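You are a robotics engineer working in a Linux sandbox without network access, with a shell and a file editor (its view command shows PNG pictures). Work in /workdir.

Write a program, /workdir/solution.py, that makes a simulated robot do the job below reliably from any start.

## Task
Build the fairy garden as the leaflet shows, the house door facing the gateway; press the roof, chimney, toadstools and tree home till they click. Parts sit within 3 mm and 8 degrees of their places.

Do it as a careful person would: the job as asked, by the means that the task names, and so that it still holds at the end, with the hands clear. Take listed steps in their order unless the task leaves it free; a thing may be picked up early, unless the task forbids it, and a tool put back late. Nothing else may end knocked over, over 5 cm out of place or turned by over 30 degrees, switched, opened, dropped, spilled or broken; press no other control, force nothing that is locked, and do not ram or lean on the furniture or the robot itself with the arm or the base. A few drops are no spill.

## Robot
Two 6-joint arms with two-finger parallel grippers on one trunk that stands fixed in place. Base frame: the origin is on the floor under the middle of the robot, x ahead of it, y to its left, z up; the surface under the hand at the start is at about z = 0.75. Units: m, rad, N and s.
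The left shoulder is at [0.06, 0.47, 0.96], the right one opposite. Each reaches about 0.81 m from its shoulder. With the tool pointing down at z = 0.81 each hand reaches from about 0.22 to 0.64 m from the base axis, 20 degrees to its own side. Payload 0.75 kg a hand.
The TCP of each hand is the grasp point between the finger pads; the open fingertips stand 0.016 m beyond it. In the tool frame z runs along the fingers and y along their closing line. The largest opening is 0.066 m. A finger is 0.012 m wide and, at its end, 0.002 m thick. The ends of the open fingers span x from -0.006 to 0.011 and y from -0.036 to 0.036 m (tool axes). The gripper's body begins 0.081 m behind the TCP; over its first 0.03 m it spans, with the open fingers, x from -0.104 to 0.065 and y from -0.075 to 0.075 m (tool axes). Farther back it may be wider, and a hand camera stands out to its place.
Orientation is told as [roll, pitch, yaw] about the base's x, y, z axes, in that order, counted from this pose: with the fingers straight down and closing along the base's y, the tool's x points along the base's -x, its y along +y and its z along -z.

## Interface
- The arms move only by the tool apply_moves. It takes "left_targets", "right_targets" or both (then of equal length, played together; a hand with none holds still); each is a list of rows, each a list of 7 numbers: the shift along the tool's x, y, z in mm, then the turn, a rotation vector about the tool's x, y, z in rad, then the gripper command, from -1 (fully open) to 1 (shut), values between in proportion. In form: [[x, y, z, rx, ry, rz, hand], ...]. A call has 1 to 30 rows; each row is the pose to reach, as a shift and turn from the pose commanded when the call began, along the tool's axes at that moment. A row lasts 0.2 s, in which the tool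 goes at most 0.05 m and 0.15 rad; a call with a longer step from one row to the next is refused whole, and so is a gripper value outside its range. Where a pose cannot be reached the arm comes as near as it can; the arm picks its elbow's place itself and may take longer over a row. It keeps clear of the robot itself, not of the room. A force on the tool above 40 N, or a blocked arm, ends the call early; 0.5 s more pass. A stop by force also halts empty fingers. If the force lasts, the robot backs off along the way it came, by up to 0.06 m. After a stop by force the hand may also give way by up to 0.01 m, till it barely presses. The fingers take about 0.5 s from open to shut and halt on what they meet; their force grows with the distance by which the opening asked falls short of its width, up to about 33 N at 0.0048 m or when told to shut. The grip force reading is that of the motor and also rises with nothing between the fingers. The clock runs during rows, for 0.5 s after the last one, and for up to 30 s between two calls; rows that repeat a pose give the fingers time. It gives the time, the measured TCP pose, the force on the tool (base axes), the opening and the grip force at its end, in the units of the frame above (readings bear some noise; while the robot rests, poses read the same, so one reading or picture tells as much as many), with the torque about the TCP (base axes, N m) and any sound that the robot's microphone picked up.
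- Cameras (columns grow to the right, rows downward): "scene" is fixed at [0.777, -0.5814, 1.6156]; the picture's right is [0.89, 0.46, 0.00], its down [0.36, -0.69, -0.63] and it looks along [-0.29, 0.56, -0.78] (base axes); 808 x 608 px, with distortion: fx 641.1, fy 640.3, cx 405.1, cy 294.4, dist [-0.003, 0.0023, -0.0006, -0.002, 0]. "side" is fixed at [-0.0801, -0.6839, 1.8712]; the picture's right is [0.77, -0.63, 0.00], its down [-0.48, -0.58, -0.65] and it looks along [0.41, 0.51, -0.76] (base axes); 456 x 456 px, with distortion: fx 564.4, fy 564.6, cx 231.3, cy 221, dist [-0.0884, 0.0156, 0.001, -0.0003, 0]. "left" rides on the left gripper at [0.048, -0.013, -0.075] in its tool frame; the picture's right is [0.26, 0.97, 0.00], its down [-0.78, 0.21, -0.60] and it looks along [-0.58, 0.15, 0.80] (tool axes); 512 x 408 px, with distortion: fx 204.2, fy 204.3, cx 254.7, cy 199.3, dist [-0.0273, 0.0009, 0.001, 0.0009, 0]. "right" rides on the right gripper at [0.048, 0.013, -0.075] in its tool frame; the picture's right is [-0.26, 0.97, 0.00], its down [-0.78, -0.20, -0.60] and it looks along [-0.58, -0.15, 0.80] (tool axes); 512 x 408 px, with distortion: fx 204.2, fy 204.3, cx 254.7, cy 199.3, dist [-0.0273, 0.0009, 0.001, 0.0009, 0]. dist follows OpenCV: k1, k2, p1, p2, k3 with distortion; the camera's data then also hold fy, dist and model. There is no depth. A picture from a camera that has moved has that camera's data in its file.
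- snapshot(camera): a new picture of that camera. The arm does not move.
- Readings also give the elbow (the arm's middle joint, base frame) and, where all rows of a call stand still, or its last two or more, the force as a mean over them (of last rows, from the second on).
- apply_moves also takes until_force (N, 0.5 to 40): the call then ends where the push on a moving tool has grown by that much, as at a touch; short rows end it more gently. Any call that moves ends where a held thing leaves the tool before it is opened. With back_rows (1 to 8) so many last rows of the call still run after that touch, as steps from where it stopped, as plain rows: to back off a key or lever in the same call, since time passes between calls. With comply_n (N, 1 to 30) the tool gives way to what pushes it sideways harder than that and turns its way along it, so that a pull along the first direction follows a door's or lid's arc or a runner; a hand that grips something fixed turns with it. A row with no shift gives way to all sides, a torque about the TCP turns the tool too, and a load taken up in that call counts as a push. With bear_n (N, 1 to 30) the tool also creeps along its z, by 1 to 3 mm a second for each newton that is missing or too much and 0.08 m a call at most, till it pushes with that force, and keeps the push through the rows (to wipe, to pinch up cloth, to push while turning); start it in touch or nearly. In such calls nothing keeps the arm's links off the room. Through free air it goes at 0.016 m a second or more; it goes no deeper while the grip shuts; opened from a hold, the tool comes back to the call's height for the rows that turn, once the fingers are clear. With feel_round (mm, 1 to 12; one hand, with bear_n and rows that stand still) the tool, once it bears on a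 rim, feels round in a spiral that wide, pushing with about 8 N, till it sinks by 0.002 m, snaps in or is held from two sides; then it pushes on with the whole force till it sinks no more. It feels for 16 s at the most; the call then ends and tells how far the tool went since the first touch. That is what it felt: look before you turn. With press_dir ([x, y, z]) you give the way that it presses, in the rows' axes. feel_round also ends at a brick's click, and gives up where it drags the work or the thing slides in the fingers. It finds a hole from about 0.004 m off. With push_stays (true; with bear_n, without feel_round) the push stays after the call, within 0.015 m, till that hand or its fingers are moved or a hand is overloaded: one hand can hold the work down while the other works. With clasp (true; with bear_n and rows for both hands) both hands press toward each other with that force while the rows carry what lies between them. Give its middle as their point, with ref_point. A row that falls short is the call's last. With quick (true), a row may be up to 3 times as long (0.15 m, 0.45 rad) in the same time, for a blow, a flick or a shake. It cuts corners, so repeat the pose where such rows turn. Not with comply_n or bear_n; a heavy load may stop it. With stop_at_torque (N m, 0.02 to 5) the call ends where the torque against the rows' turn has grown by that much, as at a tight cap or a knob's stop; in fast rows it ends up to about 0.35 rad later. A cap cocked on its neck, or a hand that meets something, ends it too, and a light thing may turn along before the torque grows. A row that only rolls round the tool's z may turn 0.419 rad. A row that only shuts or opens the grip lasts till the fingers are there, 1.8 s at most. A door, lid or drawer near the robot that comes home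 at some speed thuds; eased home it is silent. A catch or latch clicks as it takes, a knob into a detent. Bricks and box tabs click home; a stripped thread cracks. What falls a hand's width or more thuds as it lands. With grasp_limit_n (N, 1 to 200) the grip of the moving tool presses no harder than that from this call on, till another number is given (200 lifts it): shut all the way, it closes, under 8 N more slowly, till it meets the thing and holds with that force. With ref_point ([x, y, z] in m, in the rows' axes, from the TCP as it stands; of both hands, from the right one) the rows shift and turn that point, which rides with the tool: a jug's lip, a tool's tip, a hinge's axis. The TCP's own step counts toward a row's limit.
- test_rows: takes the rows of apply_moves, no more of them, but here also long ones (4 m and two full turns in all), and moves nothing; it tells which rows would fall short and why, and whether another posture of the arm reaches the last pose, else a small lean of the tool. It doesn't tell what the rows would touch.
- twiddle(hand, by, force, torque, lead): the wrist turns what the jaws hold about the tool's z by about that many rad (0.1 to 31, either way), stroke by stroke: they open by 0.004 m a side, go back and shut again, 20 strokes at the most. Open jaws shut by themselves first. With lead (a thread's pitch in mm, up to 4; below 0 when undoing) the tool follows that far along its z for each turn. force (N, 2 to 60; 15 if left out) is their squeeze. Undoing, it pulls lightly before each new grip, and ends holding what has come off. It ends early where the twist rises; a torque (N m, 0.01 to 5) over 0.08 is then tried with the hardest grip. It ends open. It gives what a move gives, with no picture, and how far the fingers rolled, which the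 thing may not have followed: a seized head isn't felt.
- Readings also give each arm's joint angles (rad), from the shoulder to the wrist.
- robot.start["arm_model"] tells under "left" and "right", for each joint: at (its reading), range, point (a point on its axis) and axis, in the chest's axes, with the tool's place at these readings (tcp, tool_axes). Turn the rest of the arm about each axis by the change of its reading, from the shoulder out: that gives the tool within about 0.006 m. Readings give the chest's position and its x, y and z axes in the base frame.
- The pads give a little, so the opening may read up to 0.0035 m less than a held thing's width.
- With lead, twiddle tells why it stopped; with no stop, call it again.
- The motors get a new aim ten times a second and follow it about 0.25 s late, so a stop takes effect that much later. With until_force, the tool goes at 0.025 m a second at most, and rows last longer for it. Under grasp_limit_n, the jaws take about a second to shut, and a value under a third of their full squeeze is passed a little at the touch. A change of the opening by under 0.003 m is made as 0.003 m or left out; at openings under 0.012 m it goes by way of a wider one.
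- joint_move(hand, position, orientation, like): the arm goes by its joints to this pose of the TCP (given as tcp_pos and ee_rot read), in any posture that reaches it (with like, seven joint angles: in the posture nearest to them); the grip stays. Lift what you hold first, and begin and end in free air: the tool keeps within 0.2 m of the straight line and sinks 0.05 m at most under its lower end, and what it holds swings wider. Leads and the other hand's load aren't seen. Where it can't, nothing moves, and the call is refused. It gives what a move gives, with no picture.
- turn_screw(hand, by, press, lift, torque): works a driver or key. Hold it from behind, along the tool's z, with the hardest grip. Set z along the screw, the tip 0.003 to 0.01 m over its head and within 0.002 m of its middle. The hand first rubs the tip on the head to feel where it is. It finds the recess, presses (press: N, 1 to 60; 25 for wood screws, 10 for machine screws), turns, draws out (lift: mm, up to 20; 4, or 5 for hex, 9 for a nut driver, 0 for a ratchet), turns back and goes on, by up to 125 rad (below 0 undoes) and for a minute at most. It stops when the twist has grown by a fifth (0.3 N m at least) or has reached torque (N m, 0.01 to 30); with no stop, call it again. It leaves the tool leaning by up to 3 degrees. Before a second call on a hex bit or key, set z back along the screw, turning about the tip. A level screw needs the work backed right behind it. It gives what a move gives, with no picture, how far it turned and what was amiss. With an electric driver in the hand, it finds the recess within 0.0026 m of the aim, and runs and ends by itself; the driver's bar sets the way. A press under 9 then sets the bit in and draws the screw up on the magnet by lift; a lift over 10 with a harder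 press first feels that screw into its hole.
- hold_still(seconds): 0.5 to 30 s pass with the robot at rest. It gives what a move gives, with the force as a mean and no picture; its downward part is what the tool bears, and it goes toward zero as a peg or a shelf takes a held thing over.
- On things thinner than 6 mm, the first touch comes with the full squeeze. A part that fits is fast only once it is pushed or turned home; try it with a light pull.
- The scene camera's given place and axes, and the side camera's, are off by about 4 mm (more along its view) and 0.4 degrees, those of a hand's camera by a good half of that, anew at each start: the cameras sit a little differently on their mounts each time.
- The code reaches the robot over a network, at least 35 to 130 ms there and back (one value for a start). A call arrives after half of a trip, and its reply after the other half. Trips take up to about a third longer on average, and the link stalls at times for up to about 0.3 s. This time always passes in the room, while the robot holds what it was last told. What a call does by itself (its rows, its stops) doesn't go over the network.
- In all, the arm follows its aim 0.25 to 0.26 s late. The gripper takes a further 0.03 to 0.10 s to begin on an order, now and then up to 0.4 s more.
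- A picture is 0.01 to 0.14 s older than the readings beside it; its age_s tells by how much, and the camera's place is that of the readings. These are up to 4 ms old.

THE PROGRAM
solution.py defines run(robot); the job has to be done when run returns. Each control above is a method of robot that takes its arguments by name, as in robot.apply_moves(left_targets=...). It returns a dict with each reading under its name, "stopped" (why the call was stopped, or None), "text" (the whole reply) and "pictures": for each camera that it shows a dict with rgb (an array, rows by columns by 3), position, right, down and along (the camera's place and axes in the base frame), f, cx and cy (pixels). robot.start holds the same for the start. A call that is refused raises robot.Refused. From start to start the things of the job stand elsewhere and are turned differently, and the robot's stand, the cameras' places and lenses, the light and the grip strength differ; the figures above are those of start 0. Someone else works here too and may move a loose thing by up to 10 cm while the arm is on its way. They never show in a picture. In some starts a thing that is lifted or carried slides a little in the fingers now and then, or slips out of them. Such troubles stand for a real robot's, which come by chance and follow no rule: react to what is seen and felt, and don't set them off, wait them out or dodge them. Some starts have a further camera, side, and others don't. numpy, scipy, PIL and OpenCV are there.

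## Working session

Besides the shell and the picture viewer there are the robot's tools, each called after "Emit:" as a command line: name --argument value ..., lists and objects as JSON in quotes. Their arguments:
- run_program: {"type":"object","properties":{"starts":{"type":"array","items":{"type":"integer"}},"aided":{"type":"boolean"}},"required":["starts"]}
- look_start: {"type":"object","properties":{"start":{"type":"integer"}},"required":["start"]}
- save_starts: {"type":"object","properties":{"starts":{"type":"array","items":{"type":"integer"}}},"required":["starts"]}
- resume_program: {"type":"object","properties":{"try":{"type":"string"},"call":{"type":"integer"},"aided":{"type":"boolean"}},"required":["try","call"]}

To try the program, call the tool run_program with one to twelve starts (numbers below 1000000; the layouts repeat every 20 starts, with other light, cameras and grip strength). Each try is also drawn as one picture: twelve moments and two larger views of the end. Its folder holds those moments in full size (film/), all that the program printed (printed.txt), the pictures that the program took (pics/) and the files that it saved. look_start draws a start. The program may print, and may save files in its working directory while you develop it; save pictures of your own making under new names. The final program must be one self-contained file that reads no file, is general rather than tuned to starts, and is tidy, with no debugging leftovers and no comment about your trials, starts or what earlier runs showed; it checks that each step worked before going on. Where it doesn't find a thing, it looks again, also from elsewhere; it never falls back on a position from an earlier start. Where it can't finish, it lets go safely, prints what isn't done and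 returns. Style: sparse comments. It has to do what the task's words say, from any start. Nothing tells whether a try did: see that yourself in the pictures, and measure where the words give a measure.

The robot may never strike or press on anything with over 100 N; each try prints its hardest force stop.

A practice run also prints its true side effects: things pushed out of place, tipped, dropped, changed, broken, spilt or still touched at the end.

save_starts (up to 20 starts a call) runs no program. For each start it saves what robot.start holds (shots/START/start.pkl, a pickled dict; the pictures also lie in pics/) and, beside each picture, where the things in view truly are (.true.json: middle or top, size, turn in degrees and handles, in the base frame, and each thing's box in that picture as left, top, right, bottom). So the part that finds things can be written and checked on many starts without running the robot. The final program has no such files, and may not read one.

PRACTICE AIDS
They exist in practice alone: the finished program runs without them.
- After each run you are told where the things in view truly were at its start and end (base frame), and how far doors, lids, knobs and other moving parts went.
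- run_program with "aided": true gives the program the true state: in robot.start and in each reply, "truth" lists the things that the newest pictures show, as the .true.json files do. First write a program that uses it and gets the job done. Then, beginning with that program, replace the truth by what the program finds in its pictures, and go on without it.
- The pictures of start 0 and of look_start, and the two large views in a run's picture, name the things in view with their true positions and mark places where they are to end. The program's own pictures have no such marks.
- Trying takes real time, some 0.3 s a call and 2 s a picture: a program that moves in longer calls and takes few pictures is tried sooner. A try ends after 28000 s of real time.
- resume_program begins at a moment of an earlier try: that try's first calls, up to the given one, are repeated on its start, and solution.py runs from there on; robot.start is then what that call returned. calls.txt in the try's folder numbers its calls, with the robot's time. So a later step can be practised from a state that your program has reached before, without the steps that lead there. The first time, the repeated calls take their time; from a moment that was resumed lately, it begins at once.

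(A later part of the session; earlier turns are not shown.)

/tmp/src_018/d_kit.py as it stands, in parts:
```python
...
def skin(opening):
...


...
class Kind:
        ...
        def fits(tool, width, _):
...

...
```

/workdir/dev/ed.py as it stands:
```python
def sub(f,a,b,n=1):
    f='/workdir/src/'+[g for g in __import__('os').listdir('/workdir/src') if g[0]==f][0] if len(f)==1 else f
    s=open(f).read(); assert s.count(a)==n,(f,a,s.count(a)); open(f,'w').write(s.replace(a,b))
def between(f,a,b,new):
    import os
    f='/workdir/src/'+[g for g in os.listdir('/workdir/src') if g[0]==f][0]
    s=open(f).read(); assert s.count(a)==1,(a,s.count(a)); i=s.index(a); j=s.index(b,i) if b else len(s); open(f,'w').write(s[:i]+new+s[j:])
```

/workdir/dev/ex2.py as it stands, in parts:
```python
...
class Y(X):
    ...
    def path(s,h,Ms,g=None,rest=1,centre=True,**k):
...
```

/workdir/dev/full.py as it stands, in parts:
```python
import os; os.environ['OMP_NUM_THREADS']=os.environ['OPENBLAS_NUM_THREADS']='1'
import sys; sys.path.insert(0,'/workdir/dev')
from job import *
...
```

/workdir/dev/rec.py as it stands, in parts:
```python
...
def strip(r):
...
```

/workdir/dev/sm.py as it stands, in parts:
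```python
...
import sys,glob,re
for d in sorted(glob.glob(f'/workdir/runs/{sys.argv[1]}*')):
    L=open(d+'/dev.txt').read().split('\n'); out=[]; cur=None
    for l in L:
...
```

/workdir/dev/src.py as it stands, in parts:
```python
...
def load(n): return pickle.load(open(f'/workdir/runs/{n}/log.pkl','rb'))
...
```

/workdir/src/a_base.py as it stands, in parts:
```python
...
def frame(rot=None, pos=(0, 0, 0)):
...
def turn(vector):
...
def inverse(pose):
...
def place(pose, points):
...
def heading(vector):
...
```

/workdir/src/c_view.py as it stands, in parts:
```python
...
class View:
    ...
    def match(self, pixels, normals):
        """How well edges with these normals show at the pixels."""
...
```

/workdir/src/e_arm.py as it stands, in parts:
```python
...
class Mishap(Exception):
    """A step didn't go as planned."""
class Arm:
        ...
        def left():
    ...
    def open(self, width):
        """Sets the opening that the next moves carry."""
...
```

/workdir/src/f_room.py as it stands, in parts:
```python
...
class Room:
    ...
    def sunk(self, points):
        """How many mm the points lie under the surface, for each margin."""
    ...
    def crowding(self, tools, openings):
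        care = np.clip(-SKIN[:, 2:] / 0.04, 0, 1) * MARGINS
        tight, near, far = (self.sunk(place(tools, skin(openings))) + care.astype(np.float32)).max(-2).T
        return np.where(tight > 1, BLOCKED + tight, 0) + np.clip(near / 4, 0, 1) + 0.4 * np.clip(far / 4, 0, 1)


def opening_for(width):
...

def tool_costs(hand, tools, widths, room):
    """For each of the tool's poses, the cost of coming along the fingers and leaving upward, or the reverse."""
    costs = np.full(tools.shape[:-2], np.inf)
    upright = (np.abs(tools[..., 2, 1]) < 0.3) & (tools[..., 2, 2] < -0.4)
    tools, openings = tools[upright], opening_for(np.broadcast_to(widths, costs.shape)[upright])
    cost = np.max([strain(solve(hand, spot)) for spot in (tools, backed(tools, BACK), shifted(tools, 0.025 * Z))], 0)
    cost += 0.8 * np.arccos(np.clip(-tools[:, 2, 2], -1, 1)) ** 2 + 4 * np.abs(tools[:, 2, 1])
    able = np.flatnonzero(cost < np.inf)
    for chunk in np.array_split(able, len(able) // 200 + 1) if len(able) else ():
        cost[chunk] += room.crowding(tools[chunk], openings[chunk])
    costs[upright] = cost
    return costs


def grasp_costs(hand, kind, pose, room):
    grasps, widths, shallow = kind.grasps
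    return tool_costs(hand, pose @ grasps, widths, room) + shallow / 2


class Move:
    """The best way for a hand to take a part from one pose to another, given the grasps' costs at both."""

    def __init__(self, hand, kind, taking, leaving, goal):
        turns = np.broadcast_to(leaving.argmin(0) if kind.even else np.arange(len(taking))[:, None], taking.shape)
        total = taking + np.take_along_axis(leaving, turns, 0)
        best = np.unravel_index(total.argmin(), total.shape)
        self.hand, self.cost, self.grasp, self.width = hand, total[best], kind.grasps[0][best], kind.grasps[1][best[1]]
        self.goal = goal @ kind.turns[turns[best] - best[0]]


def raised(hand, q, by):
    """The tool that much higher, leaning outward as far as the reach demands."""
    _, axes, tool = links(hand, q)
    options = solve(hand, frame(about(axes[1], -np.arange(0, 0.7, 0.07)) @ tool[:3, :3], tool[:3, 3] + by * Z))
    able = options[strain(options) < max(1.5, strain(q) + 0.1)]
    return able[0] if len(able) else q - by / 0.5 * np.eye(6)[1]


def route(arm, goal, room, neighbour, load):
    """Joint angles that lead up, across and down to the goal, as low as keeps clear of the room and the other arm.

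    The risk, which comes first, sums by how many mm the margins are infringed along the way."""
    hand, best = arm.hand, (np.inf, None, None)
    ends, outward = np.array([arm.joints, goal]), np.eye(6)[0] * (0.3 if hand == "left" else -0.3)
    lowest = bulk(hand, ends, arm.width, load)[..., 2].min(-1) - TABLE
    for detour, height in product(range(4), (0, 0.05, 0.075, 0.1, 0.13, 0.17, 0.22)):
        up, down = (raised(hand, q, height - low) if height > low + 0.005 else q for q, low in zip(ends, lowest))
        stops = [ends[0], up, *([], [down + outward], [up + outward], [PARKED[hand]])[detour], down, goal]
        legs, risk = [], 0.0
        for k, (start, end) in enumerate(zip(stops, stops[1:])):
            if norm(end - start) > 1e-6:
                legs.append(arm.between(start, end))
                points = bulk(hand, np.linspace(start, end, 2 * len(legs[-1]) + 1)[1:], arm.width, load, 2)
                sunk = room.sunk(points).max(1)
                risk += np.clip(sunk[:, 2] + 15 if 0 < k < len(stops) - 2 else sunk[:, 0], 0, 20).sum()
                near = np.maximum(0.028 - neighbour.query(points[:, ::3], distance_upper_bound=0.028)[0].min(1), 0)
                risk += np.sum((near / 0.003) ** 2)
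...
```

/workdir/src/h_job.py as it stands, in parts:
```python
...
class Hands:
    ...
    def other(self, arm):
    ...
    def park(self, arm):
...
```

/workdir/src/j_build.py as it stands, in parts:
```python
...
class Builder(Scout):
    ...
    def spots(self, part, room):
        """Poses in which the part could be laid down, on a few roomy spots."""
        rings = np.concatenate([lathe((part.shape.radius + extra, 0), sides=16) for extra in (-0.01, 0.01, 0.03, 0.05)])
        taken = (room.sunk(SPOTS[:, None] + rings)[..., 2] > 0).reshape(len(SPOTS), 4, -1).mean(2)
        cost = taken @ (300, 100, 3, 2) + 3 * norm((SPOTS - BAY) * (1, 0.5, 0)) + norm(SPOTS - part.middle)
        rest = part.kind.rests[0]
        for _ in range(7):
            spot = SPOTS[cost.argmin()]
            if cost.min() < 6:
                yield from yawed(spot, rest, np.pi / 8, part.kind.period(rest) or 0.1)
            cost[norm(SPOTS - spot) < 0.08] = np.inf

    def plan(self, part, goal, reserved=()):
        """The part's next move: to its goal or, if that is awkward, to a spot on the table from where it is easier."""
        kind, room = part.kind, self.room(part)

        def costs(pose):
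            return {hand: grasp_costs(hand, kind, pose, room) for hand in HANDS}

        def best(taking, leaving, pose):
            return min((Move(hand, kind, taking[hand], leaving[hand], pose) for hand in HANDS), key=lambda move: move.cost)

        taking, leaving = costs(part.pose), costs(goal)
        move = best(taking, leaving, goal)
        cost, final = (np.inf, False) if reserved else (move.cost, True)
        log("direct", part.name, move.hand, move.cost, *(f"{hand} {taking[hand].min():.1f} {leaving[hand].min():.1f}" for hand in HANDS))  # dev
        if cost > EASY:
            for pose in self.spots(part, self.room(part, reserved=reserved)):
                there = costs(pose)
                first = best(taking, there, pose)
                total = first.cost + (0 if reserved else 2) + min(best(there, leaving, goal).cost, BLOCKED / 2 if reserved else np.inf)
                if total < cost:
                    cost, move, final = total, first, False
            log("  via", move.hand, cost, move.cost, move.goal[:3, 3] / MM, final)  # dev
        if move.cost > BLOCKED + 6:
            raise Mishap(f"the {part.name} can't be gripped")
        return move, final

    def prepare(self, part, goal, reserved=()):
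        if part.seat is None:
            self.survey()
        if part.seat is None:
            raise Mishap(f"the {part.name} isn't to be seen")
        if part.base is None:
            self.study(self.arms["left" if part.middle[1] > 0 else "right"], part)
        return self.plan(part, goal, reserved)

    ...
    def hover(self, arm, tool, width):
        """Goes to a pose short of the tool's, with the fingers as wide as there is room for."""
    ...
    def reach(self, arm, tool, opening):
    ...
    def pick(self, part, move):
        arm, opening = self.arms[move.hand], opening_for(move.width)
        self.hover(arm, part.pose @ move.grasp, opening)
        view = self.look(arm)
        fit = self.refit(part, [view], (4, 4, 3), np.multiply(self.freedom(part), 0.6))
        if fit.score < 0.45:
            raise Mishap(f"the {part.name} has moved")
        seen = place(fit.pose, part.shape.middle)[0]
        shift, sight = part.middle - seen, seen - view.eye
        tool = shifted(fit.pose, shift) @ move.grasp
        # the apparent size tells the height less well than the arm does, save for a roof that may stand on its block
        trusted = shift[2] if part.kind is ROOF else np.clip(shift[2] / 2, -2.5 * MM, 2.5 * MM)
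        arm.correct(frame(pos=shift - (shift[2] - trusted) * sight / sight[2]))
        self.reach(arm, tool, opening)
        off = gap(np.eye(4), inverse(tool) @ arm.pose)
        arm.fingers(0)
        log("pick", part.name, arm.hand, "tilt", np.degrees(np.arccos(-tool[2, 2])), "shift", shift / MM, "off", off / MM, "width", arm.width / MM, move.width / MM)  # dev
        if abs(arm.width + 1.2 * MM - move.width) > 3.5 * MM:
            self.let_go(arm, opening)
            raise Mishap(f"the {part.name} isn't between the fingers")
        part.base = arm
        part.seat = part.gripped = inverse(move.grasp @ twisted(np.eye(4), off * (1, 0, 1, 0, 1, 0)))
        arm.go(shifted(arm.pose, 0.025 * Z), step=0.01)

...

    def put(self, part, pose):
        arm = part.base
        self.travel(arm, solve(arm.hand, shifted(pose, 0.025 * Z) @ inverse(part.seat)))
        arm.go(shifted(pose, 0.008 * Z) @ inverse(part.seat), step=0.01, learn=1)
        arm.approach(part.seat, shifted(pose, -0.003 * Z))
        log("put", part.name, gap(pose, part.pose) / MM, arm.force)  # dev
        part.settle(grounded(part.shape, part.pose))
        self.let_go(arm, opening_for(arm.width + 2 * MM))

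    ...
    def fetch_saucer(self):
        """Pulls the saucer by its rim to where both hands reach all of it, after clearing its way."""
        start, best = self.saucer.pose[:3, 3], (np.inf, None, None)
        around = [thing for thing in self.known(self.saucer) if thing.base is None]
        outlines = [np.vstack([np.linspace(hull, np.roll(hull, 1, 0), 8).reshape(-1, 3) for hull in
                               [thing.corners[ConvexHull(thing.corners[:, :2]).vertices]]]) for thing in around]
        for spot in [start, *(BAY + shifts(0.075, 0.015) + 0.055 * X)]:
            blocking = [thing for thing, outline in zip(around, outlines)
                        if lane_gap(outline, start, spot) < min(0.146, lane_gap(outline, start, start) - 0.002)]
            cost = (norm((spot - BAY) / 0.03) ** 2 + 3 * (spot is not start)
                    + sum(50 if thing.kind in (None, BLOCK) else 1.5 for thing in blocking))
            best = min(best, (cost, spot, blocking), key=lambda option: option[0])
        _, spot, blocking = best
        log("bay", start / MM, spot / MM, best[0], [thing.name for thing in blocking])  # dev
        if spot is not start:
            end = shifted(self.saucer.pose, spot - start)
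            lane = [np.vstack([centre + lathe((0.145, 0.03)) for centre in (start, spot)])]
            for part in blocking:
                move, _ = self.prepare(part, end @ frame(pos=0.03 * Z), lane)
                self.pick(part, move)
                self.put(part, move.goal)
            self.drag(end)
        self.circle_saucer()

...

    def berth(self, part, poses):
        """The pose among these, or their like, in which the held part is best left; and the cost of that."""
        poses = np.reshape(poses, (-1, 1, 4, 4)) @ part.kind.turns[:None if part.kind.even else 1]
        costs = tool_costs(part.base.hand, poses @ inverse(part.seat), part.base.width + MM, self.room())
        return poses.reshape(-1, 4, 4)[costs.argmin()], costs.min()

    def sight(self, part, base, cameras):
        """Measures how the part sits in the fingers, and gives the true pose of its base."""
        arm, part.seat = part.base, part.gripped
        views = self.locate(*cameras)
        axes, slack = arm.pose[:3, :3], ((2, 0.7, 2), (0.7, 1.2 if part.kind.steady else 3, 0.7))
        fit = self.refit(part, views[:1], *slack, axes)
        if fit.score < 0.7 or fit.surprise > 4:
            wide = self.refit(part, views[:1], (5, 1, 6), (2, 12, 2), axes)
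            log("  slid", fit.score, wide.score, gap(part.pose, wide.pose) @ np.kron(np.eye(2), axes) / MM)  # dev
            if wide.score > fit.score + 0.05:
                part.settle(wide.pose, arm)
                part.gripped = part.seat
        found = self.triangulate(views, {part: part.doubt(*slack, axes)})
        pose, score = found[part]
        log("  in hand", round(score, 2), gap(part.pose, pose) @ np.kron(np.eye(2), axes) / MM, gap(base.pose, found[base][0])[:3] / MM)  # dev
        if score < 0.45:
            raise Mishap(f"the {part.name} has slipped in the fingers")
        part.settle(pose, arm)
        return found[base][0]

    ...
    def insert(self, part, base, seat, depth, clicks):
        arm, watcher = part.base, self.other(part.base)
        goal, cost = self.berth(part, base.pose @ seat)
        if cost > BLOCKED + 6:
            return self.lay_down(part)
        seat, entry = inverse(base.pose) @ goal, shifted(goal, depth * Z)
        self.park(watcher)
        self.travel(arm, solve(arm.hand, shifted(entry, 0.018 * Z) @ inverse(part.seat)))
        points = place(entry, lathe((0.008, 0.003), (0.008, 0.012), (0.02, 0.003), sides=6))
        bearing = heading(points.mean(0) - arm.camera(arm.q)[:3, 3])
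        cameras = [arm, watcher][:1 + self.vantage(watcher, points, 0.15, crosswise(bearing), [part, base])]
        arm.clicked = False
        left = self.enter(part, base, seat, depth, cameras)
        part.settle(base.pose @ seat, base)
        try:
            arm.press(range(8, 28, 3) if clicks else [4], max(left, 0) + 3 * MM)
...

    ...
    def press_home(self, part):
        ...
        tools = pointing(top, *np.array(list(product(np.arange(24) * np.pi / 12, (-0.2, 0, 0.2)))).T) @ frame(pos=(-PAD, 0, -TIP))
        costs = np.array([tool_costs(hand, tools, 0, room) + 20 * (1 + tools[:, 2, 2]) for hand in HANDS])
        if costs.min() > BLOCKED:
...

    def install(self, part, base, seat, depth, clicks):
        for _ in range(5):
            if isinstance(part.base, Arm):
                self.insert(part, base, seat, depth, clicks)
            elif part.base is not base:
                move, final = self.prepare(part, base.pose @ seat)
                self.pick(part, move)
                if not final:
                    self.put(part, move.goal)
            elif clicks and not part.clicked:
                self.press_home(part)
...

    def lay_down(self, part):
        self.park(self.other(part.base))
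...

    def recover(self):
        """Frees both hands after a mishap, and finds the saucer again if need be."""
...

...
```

View /workdir/v/a.png

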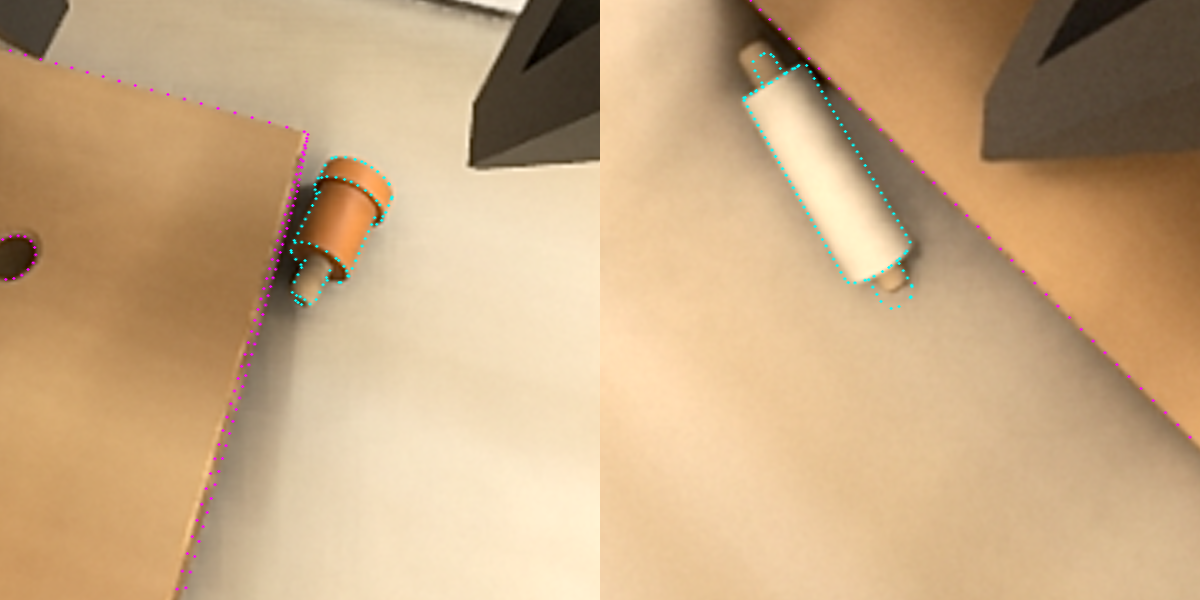

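```bash
cd /workdir/dev; cat > /tmp/e.py <<'E'
import sys; sys.path.insert(0,'/workdir/dev')
from ed import *
sub('f','''        tight, near, far = (self.sunk(place(tools, skin(openings))) + care.astype(np.float32)).max(-2).T
        return np.where(tight > 1, BLOCKED + tight, 0) + np.clip(near / 4, 0, 1) + 0.4 * np.clip(far / 4, 0, 1)
''','''        sunk = self.sunk(place(tools, skin(openings))) + care.astype(np.float32)
        tight, near, far = sunk.max(-2).T
        blocked = BLOCKED + tight + 0.2 * np.sum(sunk[..., 0] > 1, -1)
        return np.where(tight > 1, blocked, 0) + np.clip(near / 4, 0, 1) + 0.4 * np.clip(far / 4, 0, 1)
''')
sub('f','def tool_costs(hand, tools, widths, room)','def tool_costs(hand, tools, openings, room)')
sub('f','opening_for(np.broadcast_to(widths, costs.shape)[upright])','np.broadcast_to(openings, costs.shape)[upright]')
sub('f','pose @ grasps, widths, room)','pose @ grasps, opening_for(widths), room)')
between('f','class Move','def raised','''class Move:
    """A hand's grasp of a part; the tool comes to it off by the slant. Without a spot, the part goes to its place."""

    def __init__(self, cost, hand, grasp, width, opening, slant=np.eye(4), spots=None):
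        self.cost, self.hand, self.grasp, self.width = cost, hand, grasp, width
        self.opening, self.slant, self.spots = opening, slant, spots


def plain_move(hand, kind, taking, leaving):
    """The best grasp, given the grasps' costs where the part is taken and where it is left."""
    total = taking + (leaving.min(0) if kind.even else leaving)
    turn_index, variant = np.unravel_index(total.argmin(), total.shape)
    grasps, widths, _ = kind.grasps
    return Move(total.min(), hand, grasps[turn_index, variant], widths[variant], opening_for(widths[variant]))


def wedged_move(hand, kind, pose, taking, room):
    """For a part that lies hard against something: searches round the plain grasps, with less opening."""
    random, count = np.random.default_rng(0), 1500
    grasps, widths, _ = kind.grasps
    options = np.argwhere(taking <= min(np.sort(taking, None)[:400].max(), 1e6))
    if not len(options):
        return Move(np.inf, hand, None, None, None)
    options, knobs = options[random.integers(len(options), size=count)], np.zeros((count, 7))
    for scatter in (0.8, 0.4, 0.25, 0.15):
        knobs = np.clip(knobs + scatter * random.normal(size=knobs.shape), -1, 1)
        plain, width = grasps[tuple(options.T)], widths[options[:, 1]]
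        opening = np.minimum(width + (9 + 4 * knobs[:, 6]) * MM, OPEN)
        shift = np.c_[3.5 * MM * knobs[:, 0], ((opening - width) / 2 - 1.5 * MM) * knobs[:, 1], MM * (knobs[:, 2] - 1)]
        slant = frame(turn(0.14 * knobs[:, 3:6]), shift + 0.011 * Z) @ frame(pos=-0.011 * Z)
        costs = tool_costs(hand, pose @ plain @ slant, opening, room) + 0.3 * np.sum(knobs[:, :6] ** 2, 1) - 0.3 * knobs[:, 6]
        best = np.argsort(costs)[np.arange(count) % 20]
        options, knobs = options[best], knobs[best]
    return Move(costs[best[0]], hand, plain[best[0]], width[best[0]], opening[best[0]], slant[best[0]])


''')
between('j','    def plan(','    def prepare(','''    def plan(self, part, goal, reserved=()):
        """The part's next move: to its goal or, if that is awkward, to a spot on the table from where it is easier."""
        kind, room = part.kind, self.room(part)

        def costs(pose):
            return {hand: grasp_costs(hand, kind, pose, room) for hand in HANDS}

        def best(taking, leaving):
            return min((plain_move(hand, kind, taking[hand], leaving[hand]) for hand in HANDS), key=lambda move: move.cost)

        taking, leaving = costs(part.pose), costs(goal)
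        move = best(taking, leaving)
        cost = np.inf if reserved else move.cost
        log("direct", part.name, move.hand, move.cost, *(f"{hand} {taking[hand].min():.1f} {leaving[hand].min():.1f}" for hand in HANDS))  # dev
        if cost > EASY:
            spots = list(self.spots(part, self.room(part, reserved=reserved)))
            if min(each.min() for each in taking.values()) > BLOCKED:
                wedged = min((wedged_move(hand, kind, part.pose, taking[hand], room) for hand in HANDS), key=lambda move: move.cost)
                log("  wedged", wedged.hand, wedged.cost, gap(np.eye(4), wedged.slant) / MM, wedged.width, wedged.opening)  # dev
                if wedged.cost < min(each.min() for each in taking.values()):
                    cost, move, move.spots = 0, wedged, spots
            for pose in spots if cost else ():
                there = costs(pose)
                first = best(taking, there)
                total = first.cost + (0 if reserved else 2) + min(best(there, leaving).cost, BLOCKED / 2 if reserved else np.inf)
                if total < cost:
                    cost, move, move.spots = total, first, [pose]
            log("  via", move.hand, cost, move.cost, move.spots and move.spots[0][:3, 3] / MM)  # dev
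        if move.cost > BLOCKED + 8 or reserved and not move.spots:
            raise Mishap(f"the {part.name} can't be gripped")
        return move

''')
sub('j','''        arm, opening = self.arms[move.hand], opening_for(move.width)
        self.hover(arm, part.pose @ move.grasp, opening)
''','''        arm, opening = self.arms[move.hand], move.opening
        self.hover(arm, part.pose @ move.grasp @ move.slant, opening)
''')
sub('j','self.reach(arm, tool, opening)\n        off','self.reach(arm, tool @ move.slant, opening)\n        off')
sub('j','''    def put(self, part, pose):
        arm = part.base
''','''    def berth(self, part, poses):
        """The pose among these, or their like, in which the held part is best left; and the cost of that."""
        poses = np.reshape(poses, (-1, 1, 4, 4)) @ part.kind.turns[:None if part.kind.even else 1]
        costs = tool_costs(part.base.hand, poses @ inverse(part.seat), opening_for(part.base.width), self.room())
        return poses.reshape(-1, 4, 4)[costs.argmin()], costs.min()

    def put(self, part, spots=None):
        """Lays the held part down in one of these poses, or wherever there is room."""
        arm, spots = part.base, spots or list(self.spots(part, self.room()))
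        pose, cost = self.berth(part, spots) if spots else (None, np.inf)
        if cost > BLOCKED + 8:
            raise Mishap(f"there is no room to lay the {part.name} down")
        self.park(self.other(arm))
''')
between('j','''    def berth(self, part, poses):
        """The pose among these, or their like, in which the held part is best left; and the cost of that."""
        poses = np.reshape(poses, (-1, 1, 4, 4)) @ part.kind.turns[:None if part.kind.even else 1]
        costs = tool_costs(part.base.hand, poses @ inverse(part.seat), part.base.width + MM''','    def sight(','')
between('j','    def lay_down(','    def recover(','')
sub('j','''        if cost > BLOCKED + 6:
            return self.lay_down(part)''','''        if cost > BLOCKED + 8:
            return self.put(part)''')
sub('j','''                move, _ = self.prepare(part, end @ frame(pos=0.03 * Z), lane)
                self.pick(part, move)
                self.put(part, move.goal)
''','''                move = self.prepare(part, end @ frame(pos=0.03 * Z), lane)
                self.pick(part, move)
                self.put(part, move.spots)
''')
sub('j','''                move, final = self.prepare(part, base.pose @ seat)
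                self.pick(part, move)
                if not final:
                    self.put(part, move.goal)
''','''                move = self.prepare(part, base.pose @ seat)
                self.pick(part, move)
                if move.spots:
                    self.put(part, move.spots)
''')
sub('j','for _ in range(5):\n            if isinstance','for _ in range(7):\n            if isinstance')
sub('j','tool_costs(hand, tools, 0, room)','tool_costs(hand, tools, 0.012, room)')
sub('j','''                    cost, move, move.spots = 0, wedged, spots''','''                    cost, move, wedged.spots = 0, wedged, spots''')
sub('j','''cost, move, move.spots = total, first, [pose]''','''cost, move, first.spots = total, first, [pose]''')
E
python /tmp/e.py
```

```text
(no output)
```

Emit:
run_program --starts '[61,62,63,64]' --aided true

```text
start 61: the program ran to its end; ended at 1165 s after 835 calls; force stops 0; side effects: none; picture: runs/025_start61/film.png
truly, at the start (base frame, m): garden saucer middle [0.366, 0.008, 0.767], turned 179.0 degrees; pot house middle [0.617, -0.259, 0.777], turned 76.0 degrees; round stepping stone middle [0.518, -0.163, 0.758], turned -68.0 degrees; square stepping stone middle [0.344, 0.173, 0.758], turned -131.0 degrees; three-sided stepping stone middle [0.325, -0.312, 0.758], turned -96.0 degrees; little flower pot middle [0.742, -0.253, 0.769], turned -139.0 degrees; fence panel middle [0.452, 0.365, 0.78], turned -92.0 degrees; fence panel middle [0.497, 0.363, 0.78], turned -92.0 degrees; fence panel middle [0.542, 0.362, 0.78], turned -92.0 degrees; garden gateway middle [0.587, 0.36, 0.798], turned -92.0 degrees; house roof middle [0.579, -0.055, 0.773], turned 65.0 degrees; chimney middle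 [0.506, 0.451, 0.756], turned 57.0 degrees; tall stalk middle [0.663, 0.282, 0.757], turned -15.0 degrees; red toadstool cap middle [0.414, -0.182, 0.76], turned 136.0 degrees; short stalk middle [0.371, 0.38, 0.757], turned -162.0 degrees; orange toadstool cap middle [0.656, -0.396, 0.759], turned 147.0 degrees
truly, at the end (base frame, m): garden saucer middle [0.366, 0.008, 0.767], turned 179.0 degrees; pot house middle [0.39, -0.049, 0.798], turned -176.0 degrees; round stepping stone middle [0.391, 0.006, 0.779], turned -24.0 degrees; square stepping stone middle [0.389, 0.042, 0.779], turned 179.0 degrees; three-sided stepping stone middle [0.368, 0.071, 0.779], turned 179.0 degrees; little flower pot middle [0.321, 0.036, 0.79], turned -169.0 degrees; fence panel middle [0.3, 0.085, 0.79], turned -139.0 degrees; fence panel middle [0.268, 0.033, 0.79], turned -105.0 degrees; fence panel middle [0.443, 0.074, 0.79], turned -49.0 degrees; garden gateway middle [0.366, 0.106, 0.808], turned 179.0 degrees; house roof middle [0.39, -0.049, 0.837], turned 35.0 degrees; chimney middle [0.39, -0.049, 0.861], turned 62.0 degrees; tall stalk middle [0.322, -0.061, 0.799], turned -74.0 degrees; red toadstool cap middle [0.322, -0.061, 0.83], turned 59.0 degrees; short stalk middle [0.283, -0.022, 0.79], turned 46.0 degrees; orange toadstool cap middle [0.283, -0.022, 0.811], turned 144.0 degrees

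start 62: the program ran to its end; ended at 986 s after 738 calls; force stops 0; side effects: none; picture: runs/025_start62/film.png
truly, at the start (base frame, m): garden saucer middle [0.545, 0.04, 0.767], turned -90.0 degrees; pot house middle [0.39, -0.376, 0.777], turned 60.0 degrees; round stepping stone middle [0.403, -0.165, 0.758], turned -168.0 degrees; square stepping stone middle [0.471, -0.336, 0.758], turned -114.0 degrees; three-sided stepping stone middle [0.374, -0.112, 0.758], turned 67.0 degrees; little flower pot middle [0.632, -0.289, 0.769], turned -145.0 degrees; fence panel middle [0.45, 0.34, 0.78], turned -90.0 degrees; fence panel middle [0.495, 0.34, 0.78], turned -90.0 degrees; fence panel middle [0.54, 0.34, 0.78], turned -90.0 degrees; garden gateway middle [0.585, 0.34, 0.798], turned -90.0 degrees; house roof middle [0.613, -0.146, 0.771], turned 2.0 degrees; chimney middle [0.638, 0.206, 0.756], turned -124.0 degrees; tall stalk middle [0.379, 0.17, 0.757], turned 103.0 degrees; red toadstool cap middle [0.435, -0.239, 0.76], turned -95.0 degrees; short stalk middle [0.592, 0.416, 0.757], turned 179.0 degrees; orange toadstool cap middle [0.492, -0.217, 0.759], turned 163.0 degrees
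truly, at the end (base frame, m): garden saucer middle [0.356, 0.057, 0.767], turned -87.0 degrees; pot house middle [0.413, 0.085, 0.798], turned -83.0 degrees; round stepping stone middle [0.357, 0.083, 0.779], turned -73.0 degrees; square stepping stone middle [0.32, 0.077, 0.779], turned 4.0 degrees; three-sided stepping stone middle [0.288, 0.05, 0.779], turned 153.0 degrees; little flower pot middle [0.331, 0.01, 0.79], turned -172.0 degrees; fence panel middle [0.285, -0.015, 0.79], turned -45.0 degrees; fence panel middle [0.339, -0.042, 0.79], turned -10.0 degrees; fence panel middle [0.284, 0.128, 0.79], turned -135.0 degrees; garden gateway middle [0.259, 0.05, 0.808], turned -86.0 degrees; house roof middle [0.413, 0.085, 0.837], turned 96.0 degrees; chimney middle [0.638, 0.206, 0.756], turned -124.0 degrees; tall stalk middle [0.428, 0.019, 0.799], turned -147.0 degrees; red toadstool cap middle [0.428, 0.019, 0.83], turned -139.0 degrees; short stalk middle [0.393, -0.023, 0.79], turned -147.0 degrees; orange toadstool cap middle [0.393, -0.023, 0.811], turned 135.0 degrees

start 63: the program ran to its end; ended at 1486 s after 1111 calls; force stops 0; side effects: none; picture: runs/025_start63/film.png
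truly, at the start (base frame, m): garden saucer middle [0.422, 0.027, 0.767], turned 179.0 degrees; pot house middle [0.635, -0.353, 0.777], turned -107.0 degrees; round stepping stone middle [0.451, -0.4, 0.758], turned -108.0 degrees; square stepping stone middle [0.692, -0.265, 0.758], turned -166.0 degrees; three-sided stepping stone middle [0.582, -0.115, 0.758], turned -72.0 degrees; little flower pot middle [0.422, -0.145, 0.769], turned -88.0 degrees; fence panel middle [0.443, 0.366, 0.78], turned -92.0 degrees; fence panel middle [0.488, 0.364, 0.78], turned -92.0 degrees; fence panel middle [0.533, 0.363, 0.78], turned -92.0 degrees; garden gateway middle [0.578, 0.362, 0.798], turned -92.0 degrees; house roof middle [0.451, -0.262, 0.768], turned -73.0 degrees; chimney middle [0.384, 0.378, 0.756], turned -92.0 degrees; tall stalk middle [0.685, 0.312, 0.757], turned -143.0 degrees; red toadstool cap middle [0.334, -0.158, 0.76], turned 133.0 degrees; short stalk middle [0.646, 0.059, 0.757], turned 121.0 degrees; orange toadstool cap middle [0.336, -0.234, 0.759], turned 90.0 degrees
truly, at the end (base frame, m): garden saucer middle [0.354, 0.014, 0.767], turned 176.0 degrees; pot house middle [0.375, -0.046, 0.798], turned -177.0 degrees; round stepping stone middle [0.379, 0.01, 0.779], turned 23.0 degrees; square stepping stone middle [0.378, 0.047, 0.779], turned -95.0 degrees; three-sided stepping stone middle [0.354, 0.082, 0.779], turned 56.0 degrees; little flower pot middle [0.31, 0.043, 0.79], turned -92.0 degrees; fence panel middle [0.291, 0.093, 0.79], turned -142.0 degrees; fence panel middle [0.257, 0.043, 0.79], turned -107.0 degrees; fence panel middle [0.433, 0.077, 0.79], turned -51.0 degrees; garden gateway middle [0.358, 0.111,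 0.808], turned 176.0 degrees; house roof middle [0.375, -0.046, 0.837], turned 154.0 degrees; chimney middle [0.375, -0.046, 0.861], turned 59.0 degrees; tall stalk middle [0.308, -0.053, 0.799], turned -153.0 degrees; red toadstool cap middle [0.308, -0.053, 0.83], turned 9.0 degrees; short stalk middle [0.27, -0.013, 0.79], turned -109.0 degrees; orange toadstool cap middle [0.27, -0.013, 0.811], turned 131.0 degrees

start 64: the program ran to its end; ended at 2076 s after 1477 calls; force stops 3, the hardest at 40 N; side effects: garden gate is still touched; picture: runs/025_start64/film.png
truly, at the start (base frame, m): garden saucer middle [0.578, 0.046, 0.767], turned -91.0 degrees; pot house middle [0.592, -0.295, 0.777], turned 40.0 degrees; round stepping stone middle [0.481, -0.398, 0.758], turned -4.0 degrees; square stepping stone middle [0.58, -0.384, 0.758], turned -108.0 degrees; three-sided stepping stone middle [0.414, -0.181, 0.758], turned 111.0 degrees; little flower pot middle [0.543, -0.143, 0.769], turned 106.0 degrees; fence panel middle [0.368, 0.349, 0.78], turned -96.0 degrees; fence panel middle [0.413, 0.344, 0.78], turned -96.0 degrees; fence panel middle [0.458, 0.339, 0.78], turned -96.0 degrees; garden gateway middle [0.502, 0.335, 0.798], turned -96.0 degrees; house roof middle [0.359, -0.05, 0.768], turned 178.0 degrees; chimney middle [0.367, 0.091, 0.756], turned 105.0 degrees; tall stalk middle [0.7, 0.31, 0.757], turned -26.0 degrees; red toadstool cap middle [0.313, -0.197, 0.76], turned -154.0 degrees; short stalk middle [0.34, 0.419, 0.757], turned 99.0 degrees; orange toadstool cap middle [0.469, -0.19, 0.759], turned 37.0 degrees
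truly, at the end (base frame, m): garden saucer middle [0.351, -0.009, 0.767], turned -94.0 degrees; pot house middle [0.335, -0.095, 0.807], turned 50.0 degrees; round stepping stone middle [0.34, -0.022, 0.788], turned 47.0 degrees; square stepping stone middle [0.403, -0.185, 0.758], turned 48.0 degrees; three-sided stepping stone middle [0.423, -0.168, 0.758], turned 78.0 degrees; little flower pot middle [0.321, -0.051, 0.79], turned -165.0 degrees; fence panel middle [0.272, -0.071, 0.79], turned -52.0 degrees; fence panel middle [0.412, 0.344, 0.78], turned -96.0 degrees; fence panel middle [0.288, 0.07, 0.79], turned -142.0 degrees; garden gateway middle [0.301, 0.358, 0.938], turned -24.0 degrees; house roof middle [0.445, -0.276, 0.768], turned -159.0 degrees; chimney middle [0.271, 0.237, 0.756], turned 43.0 degrees; tall stalk middle [0.418, -0.055, 0.799], turned 74.0 degrees; red toadstool cap middle [0.418, -0.055, 0.83], turned -82.0 degrees; orange toadstool cap middle [0.377, -0.093, 0.811], turned 35.0 degrees; blossom tree middle [0.369, 0.076, 0.817], turned 50.0 degrees
```

```bash
cd /workdir; python dev/sm.py 025; grep -h "wedged" runs/025_start6*/dev.txt | cut -c1-150; cat > dev/acc.py <<'E'
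# aiming accuracy per part: acc.py prefix
import sys,glob,re,numpy as np,collections
D=collections.defaultdict(list)
for d in sorted(glob.glob(f'/workdir/runs/{sys.argv[1]}*')):
    for l in open(d+'/dev.txt'):
        t=l[10:].strip()
        if t.startswith('====='): cur=t[6:t.index(' clock')]
        m=re.match(r'at .*true-est \[(.*?)\] yaw \S+ tilt (\d+)',t)
        if m: D[cur].append([*map(float,m[1].split()),float(m[2])])
for k,v in D.items(): v=np.array(v); print(f'{k:18s}',len(v),v.mean(0).round(1),v.std(0).round(1))
E
python dev/acc.py 025
```

```text
025_start61 begin 0, square a, roof aaa, chimney p, tall stalk  <357 the tall stalk isn't between the fingers> <376 stopped in row 16 (left hand): the held thi>, short stalk p, tree p, gateway  | clock 1165.20 cpu 91 MB 319
025_start62 begin 0 p, roof 2, chimney 0  <306 the chimney can't be gripped> <313 the chimney can't be gripped> <320 the chimney can't be gripped>, short stalk p, fence 1 3, gateway  | clock 986.20 cpu 72 MB 318
025_start63 begin 0, chimney 2 a, tall stalk p, short stalk 2  <397 the short stalk can't be gripped> <410 the short stalk isn't where it was>p, tree 2 aaaaa <708 the tree has slipped in the fingers>!!!!!!! <822 the tree can't be brought home>!!!!!!! <922 the tree can't be brought home>, fence 2 3 aa, gateway  | clock 1486.10 cpu 97 MB 319
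025_start64 begin 0 pp <97 a move fell short> <104 the saucer isn't where it was> <129 the saucer isn't where it was>, round 0 p <167 the round stone isn't where it was> <192 the saucer isn't where it was> <217 the saucer isn't where it was> <242 the saucer isn't where it was> <267 the saucer isn't where it was> <292 the saucer isn't where it was>, square 0  <315 stopped in row 1 (right hand): the force on> <340 the saucer isn't where it was> <364 the saucer isn't where it was> <389 the saucer isn't where it was> <414 the saucer isn't where it was> <439 the saucer isn't where it was>, tri 0  <454 the three-sided stone isn't between the fin> <479 the saucer isn't where it was> <504 the saucer isn't where it was> <529 the saucer isn't where it was> <554 the saucer isn't where it was> <579 the saucer isn't where it was>, house 0  <613 stopped in row 1 (right hand): the force on> <645 stopped in row 1 (right hand): the force on>p <671 the house has moved>, tall stalk  <694 the saucer isn't where it was>, short stalk p <775 the short stalk has moved> <784 the short stalk has moved>, red cap 2, pot 3, fence 1 2, fence 2 0  <1068 the fence 2 can't be gripped> <1075 the fence 2 can't be gripped> <1077 the fence 2 can't be gripped>, gateway 12 aaaaaaaaa <1236 the gateway doesn't go in>aaaaaaa <1365 the gateway doesn't go in>aaaaaaaaaaa <1471 the gateway doesn't go in> | clock 2076.20 cpu 132 MB 320
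 343 p90    wedged left 2.28 [-4.6 -0.9 -1.6 -61.2 120.8 -132.7] 0.05 0.07
 364 p92    wedged left 0.57 [-2.9 0.4 -1.4 4.3 -53.8 -70.9] 0.05 0.07
 633 p154   wedged left 2.08 [1.5 -4.0 -1.0 89.5 11.9 -12.2] 0.01 0.03
 306 p75    wedged left 31.28 [-4.6 4.6 -0.8 44.0 106.6 140.0] 0.01 0.03
 313 p76    wedged left 30.17 [-3.7 5.3 -2.0 28.3 12.9 140.0] 0.01 0.03
 320 p77    wedged left 29.46 [-3.6 4.2 -1.9 38.1 8.4 125.9] 0.01 0.03
 397 p93    wedged left inf [0.0 0.0 0.0 0.0 0.0 0.0] None None
round stone        3 [0.1 0.1 0.7 0.7] [0.3 0.6 0.8 0.5]
square stone       3 [ 0.  -0.1 -0.   2.7] [0.1 0.4 0.2 0.9]
three-sided stone  3 [ 2.6 -0.2 -0.1  2.7] [1.5 5.5 0.4 0.9]
house              3 [-0.5 -0.7  0.6  0.3] [0.7 0.7 0.8 0.5]
roof               4 [-1.  -0.5 -0.3  1. ] [0.6 0.7 0.3 0.7]
chimney            3 [-0.2 -1.1  0.5  3.7] [0.2 0.5 0.3 4.5]
tall stalk         4 [-0.4  0.   0.4  1.2] [0.3 0.5 0.3 1.1]
short stalk        5 [-0.   0.4  0.2  0.8] [0.2 0.6 0.4 0.4]
red cap            5 [-0.2 -0.   0.2  0.4] [0.7 0.6 0.3 0.5]
orange cap         4 [-0.1  0.   0.3  1.8] [0.4 0.5 0.7 1.3]
flower pot         6 [-1.5 -0.   3.6  2. ] [1.8 0.9 2.4 1.2]
fence 1            7 [ 0.4 -0.1 -0.2  0.6] [0.9 0.6 0.7 0.7]
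fence 2            5 [ 0.7  1.5 -5.6  0.8] [0.2 1.3 3.3 0.4]
fence 3            4 [-0.1 -0.6 -0.2  1. ] [0.4 0.6 0.6 0.7]
gateway            15 [-1.8 -2.2 -1.3  5.1] [1.6 1.2 2.2 2.9]
```

```bash
cd /workdir; sed -n 14,52p runs/025_start64/dev.txt | cut -c1-170; sed -n 86,104p runs/025_start64/calls.txt | cut -c1-150; cd dev; python - <<'E'
from src import *
s,lg=load('025_start64'); t=lg[96]['r']['text']; print([l for l in t.split('\n') if 'reach' in l or 'right_tcp' in l or 'right_joint' in l or 'left_tcp' in l or 'left_joint' in l])
last=None;out=[]
for i,e in enumerate(lg[:330]):
    for t in e['r'].get('truth') or []:
        if t['name']=='garden saucer':
            k=(round(t['centre'][0]*1000),round(t['centre'][1]*1000),t['yaw'])
            if k!=last: out.append((i+1,k)); last=k
print(out)
print([(v[0][0],round(sc,2),c,(p[:3,3]*1000).round().tolist(),round(np.degrees(heading(p[:3,0])))) for n,v,st,p,sc,c,su in pickle.load(open('/workdir/runs/025_start64/fits.pkl','rb')) if n=='saucer' and 21<v[0][0]<40])
E
```

```text
  36 p16  found short stalk 1.32 [355.4 425.9 757.3] 90.12
  36 p16  bay [579.5 52.8 750.0] [360.0 20.0 750.0] 6.03 ['roof', 'chimney']
  38 p17  study roof 1.15/66 0.89/64 0.08/53 0.07/60 0.06/53
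  40 p18  study roof 2.01/0 1.80/3 1.73/2 0.70/12 0.62/6
  40 p18    examine 0.89
  40 p18  direct roof right 0.11 left 0.4 0.0 right 0.0 0.0
  40 p18    via right 0.10 0.07 [450.0 -270.0 750.0]
  50 p19  pick roof right tilt 5.49 shift [-0.6 0.3 0.9] off [1.3 -0.2 -0.1 0.1 -2.2 -0.6] width 56.40 58.00
  57 p19  put roof [0.1 -0.3 -0.7 0.6 -4.1 5.2] [-3.1 -1.6 9.1]
  63 p20  study chimney 1.28/0 1.05/2 0.79/9 0.52/371 0.51/396
  63 p20    examine 0.69
  63 p20  direct chimney left 1.27 left 0.0 0.0 right 1.8 0.0
  63 p20    via left 0.95 0.04 [264.9 252.3 755.1]
  73 p21  pick chimney left tilt 9.46 shift [0.5 -0.2 -0.9] off [-0.1 0.5 -0.3 -5.9 0.5 2.7] width 13.50 14.80
  80 p21  put chimney [-0.2 -0.2 -0.6 -5.4 -5.0 -3.8] [-3.8 0.6 9.0]
  93 p22  rim left 0.12 6.10 [0.3 0.2 1.6 1.4 -3.7 -8.7]
  94 p22     # left hand out of reach, approached as far as the arm can row 15 (row 15: the arm would meet the robot's body; short by 0.004 m and 0.0 rad)
  97 p22     # left hand out of reach, approached as far as the arm can row 1 (row 1: the arm would meet the robot's body; short by 0.004 m and 0.0 rad)
  97 p22  MISHAP a move fell short
 102 p22  bay [579.5 52.9 750.0] [360.0 20.0 750.0] 3.03 []
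 104 p23  MISHAP the saucer isn't where it was
 129 p33  MISHAP the saucer isn't where it was
 129 p33  ===== round stone clock 214.90 cpu 33
 131 p34  study round stone 1.05/1 0.61/3 0.09/105 -0.13/99 -0.20/179
 131 p34    examine 0.52
 131 p34  direct round stone left inf left inf 0.4 right 0.1 inf
 131 p34    via right 2.68 0.06 [360.0 -0.0 750.0]
 141 p35  pick round stone right tilt 5.23 shift [-0.2 -0.6 0.2] off [0.7 -0.6 0.1 2.0 2.1 -3.8] width 23.00 24.00
 155 p35  put round stone [1.4 2.0 22.9 -9.7 -26.1 -2.4] [1.4 4.3 36.2]
 161 p36  study round stone -0.08/353 -0.08/354 -0.14/356 -0.17/349 -0.18/349
 163 p37  study round stone -0.06/380 -0.14/361 -0.20/377 -0.20/367 -0.32/355
 165 p38  study round stone 0.12/320 0.10/310 -0.00/284 -0.09/310 -0.18/283
 167 p39  study round stone -0.04/342 -0.04/336 -0.06/331 -0.17/337 -0.20/321
 167 p39  MISHAP the round stone isn't where it was
 192 p49  MISHAP the saucer isn't where it was
 217 p59  MISHAP the saucer isn't where it was
 242 p69  MISHAP the saucer isn't where it was
 267 p79  MISHAP the saucer isn't where it was
 292 p89  MISHAP the saucer isn't where it was
86 149.8 s apply_moves
87 150.8 s apply_moves
88 152.6 s apply_moves
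89 153.4 s apply_moves
90 154.2 s apply_moves
91 155.0 s apply_moves
92 155.8 s apply_moves
93 156.8 s apply_moves
94 160.4 s apply_moves
95 161.2 s apply_moves
96 162.6 s apply_moves
97 163.4 s apply_moves
98 164.2 s apply_moves
99 165.0 s apply_moves
100 166.8 s apply_moves
101 167.7 s apply_moves
102 171.7 s apply_moves
103 175.4 s apply_moves
104 175.5 s snapshot
['left_tcp_pos: [0.2239, 0.0011, 0.8026]', 'left_joint angles: [1.204, 0.595, 0.0, 1.607, 0.108, 0.759, -0.293]', "left hand out of reach, approached as far as the arm can: row 1 (row 1: the arm would meet the robot's body; short by 0.004 m and 0.0 rad)", 'right_tcp_pos: [0.2926, -0.3696, 0.9814]', 'right_joint angles: [0.417, -0.347, 0.0, 2.194, -0.012, 1.241, 0.0]']
[(1, (578, 46, -91.0)), (94, (357, 17, -90.0)), (97, (356, 17, -91.0))]
[(22, np.float64(0.9), 158, [579.0, 53.0, 750.0], -90), (23, np.float64(0.03), 154, [581.0, 52.0, 752.0], -90), (23, np.float64(0.05), 171, [587.0, 41.0, 754.0], -91)]
```

```bash
cd /workdir; ls; wc -l src/*.py; cat solution.py; ls dev runs | head -80
```

```text
dev
lib0.py
pics
runs
shots
solution.py
src
start0
v
  136 src/a_base.py
  107 src/b_shape.py
  182 src/c_view.py
  210 src/d_kit.py
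  207 src/e_arm.py
  152 src/f_room.py
  192 src/g_find.py
  137 src/h_job.py
  244 src/i_scout.py
  356 src/j_build.py
 1923 total
import os; os.environ['OMP_NUM_THREADS']=os.environ['OPENBLAS_NUM_THREADS']='1'
import sys; sys.path.insert(0,'/workdir/dev')
from job import *
def run(robot): main(robot,lambda B:(B.begin(),B.build()))
dev:
V.pkl
__pycache__
acc.py
an.py
at.py
avg.npy
cal0.py
cal1.py
cal2.pkl
cal2.py
cal3.py
cam.py
cover.py
det.py
detshow.py
dims.pkl
dyn0.py
dyn1.py
ed.py
ex.py
ex2.py
exp1.py
exp2.py
exp3.py
fr.py
full.py
fv.py
hull.npy
hull.py
job.py
kin.py
lf.py
parts0.py
parts1.py
rec.py
refine.py
replay.py
sau0.py
sau1.py
saucer.pkl
sm.py
spot.py
src.py
stiff.py
sv.py
t.py

runs:
002_start2
003_start0
004_start0
004_start1
004_start2
005_start0
006_start0
007_start0
007_start1
007_start2
008_start0
008_start1
008_start2
009_start0
010_start2
011_start0
012_start0
012_start5
013_start20
013_start21
013_start22
013_start23
013_start24
013_start25
013_start26
013_start27
013_start28
013_start29
014_start40
014_start41
014_start42
```

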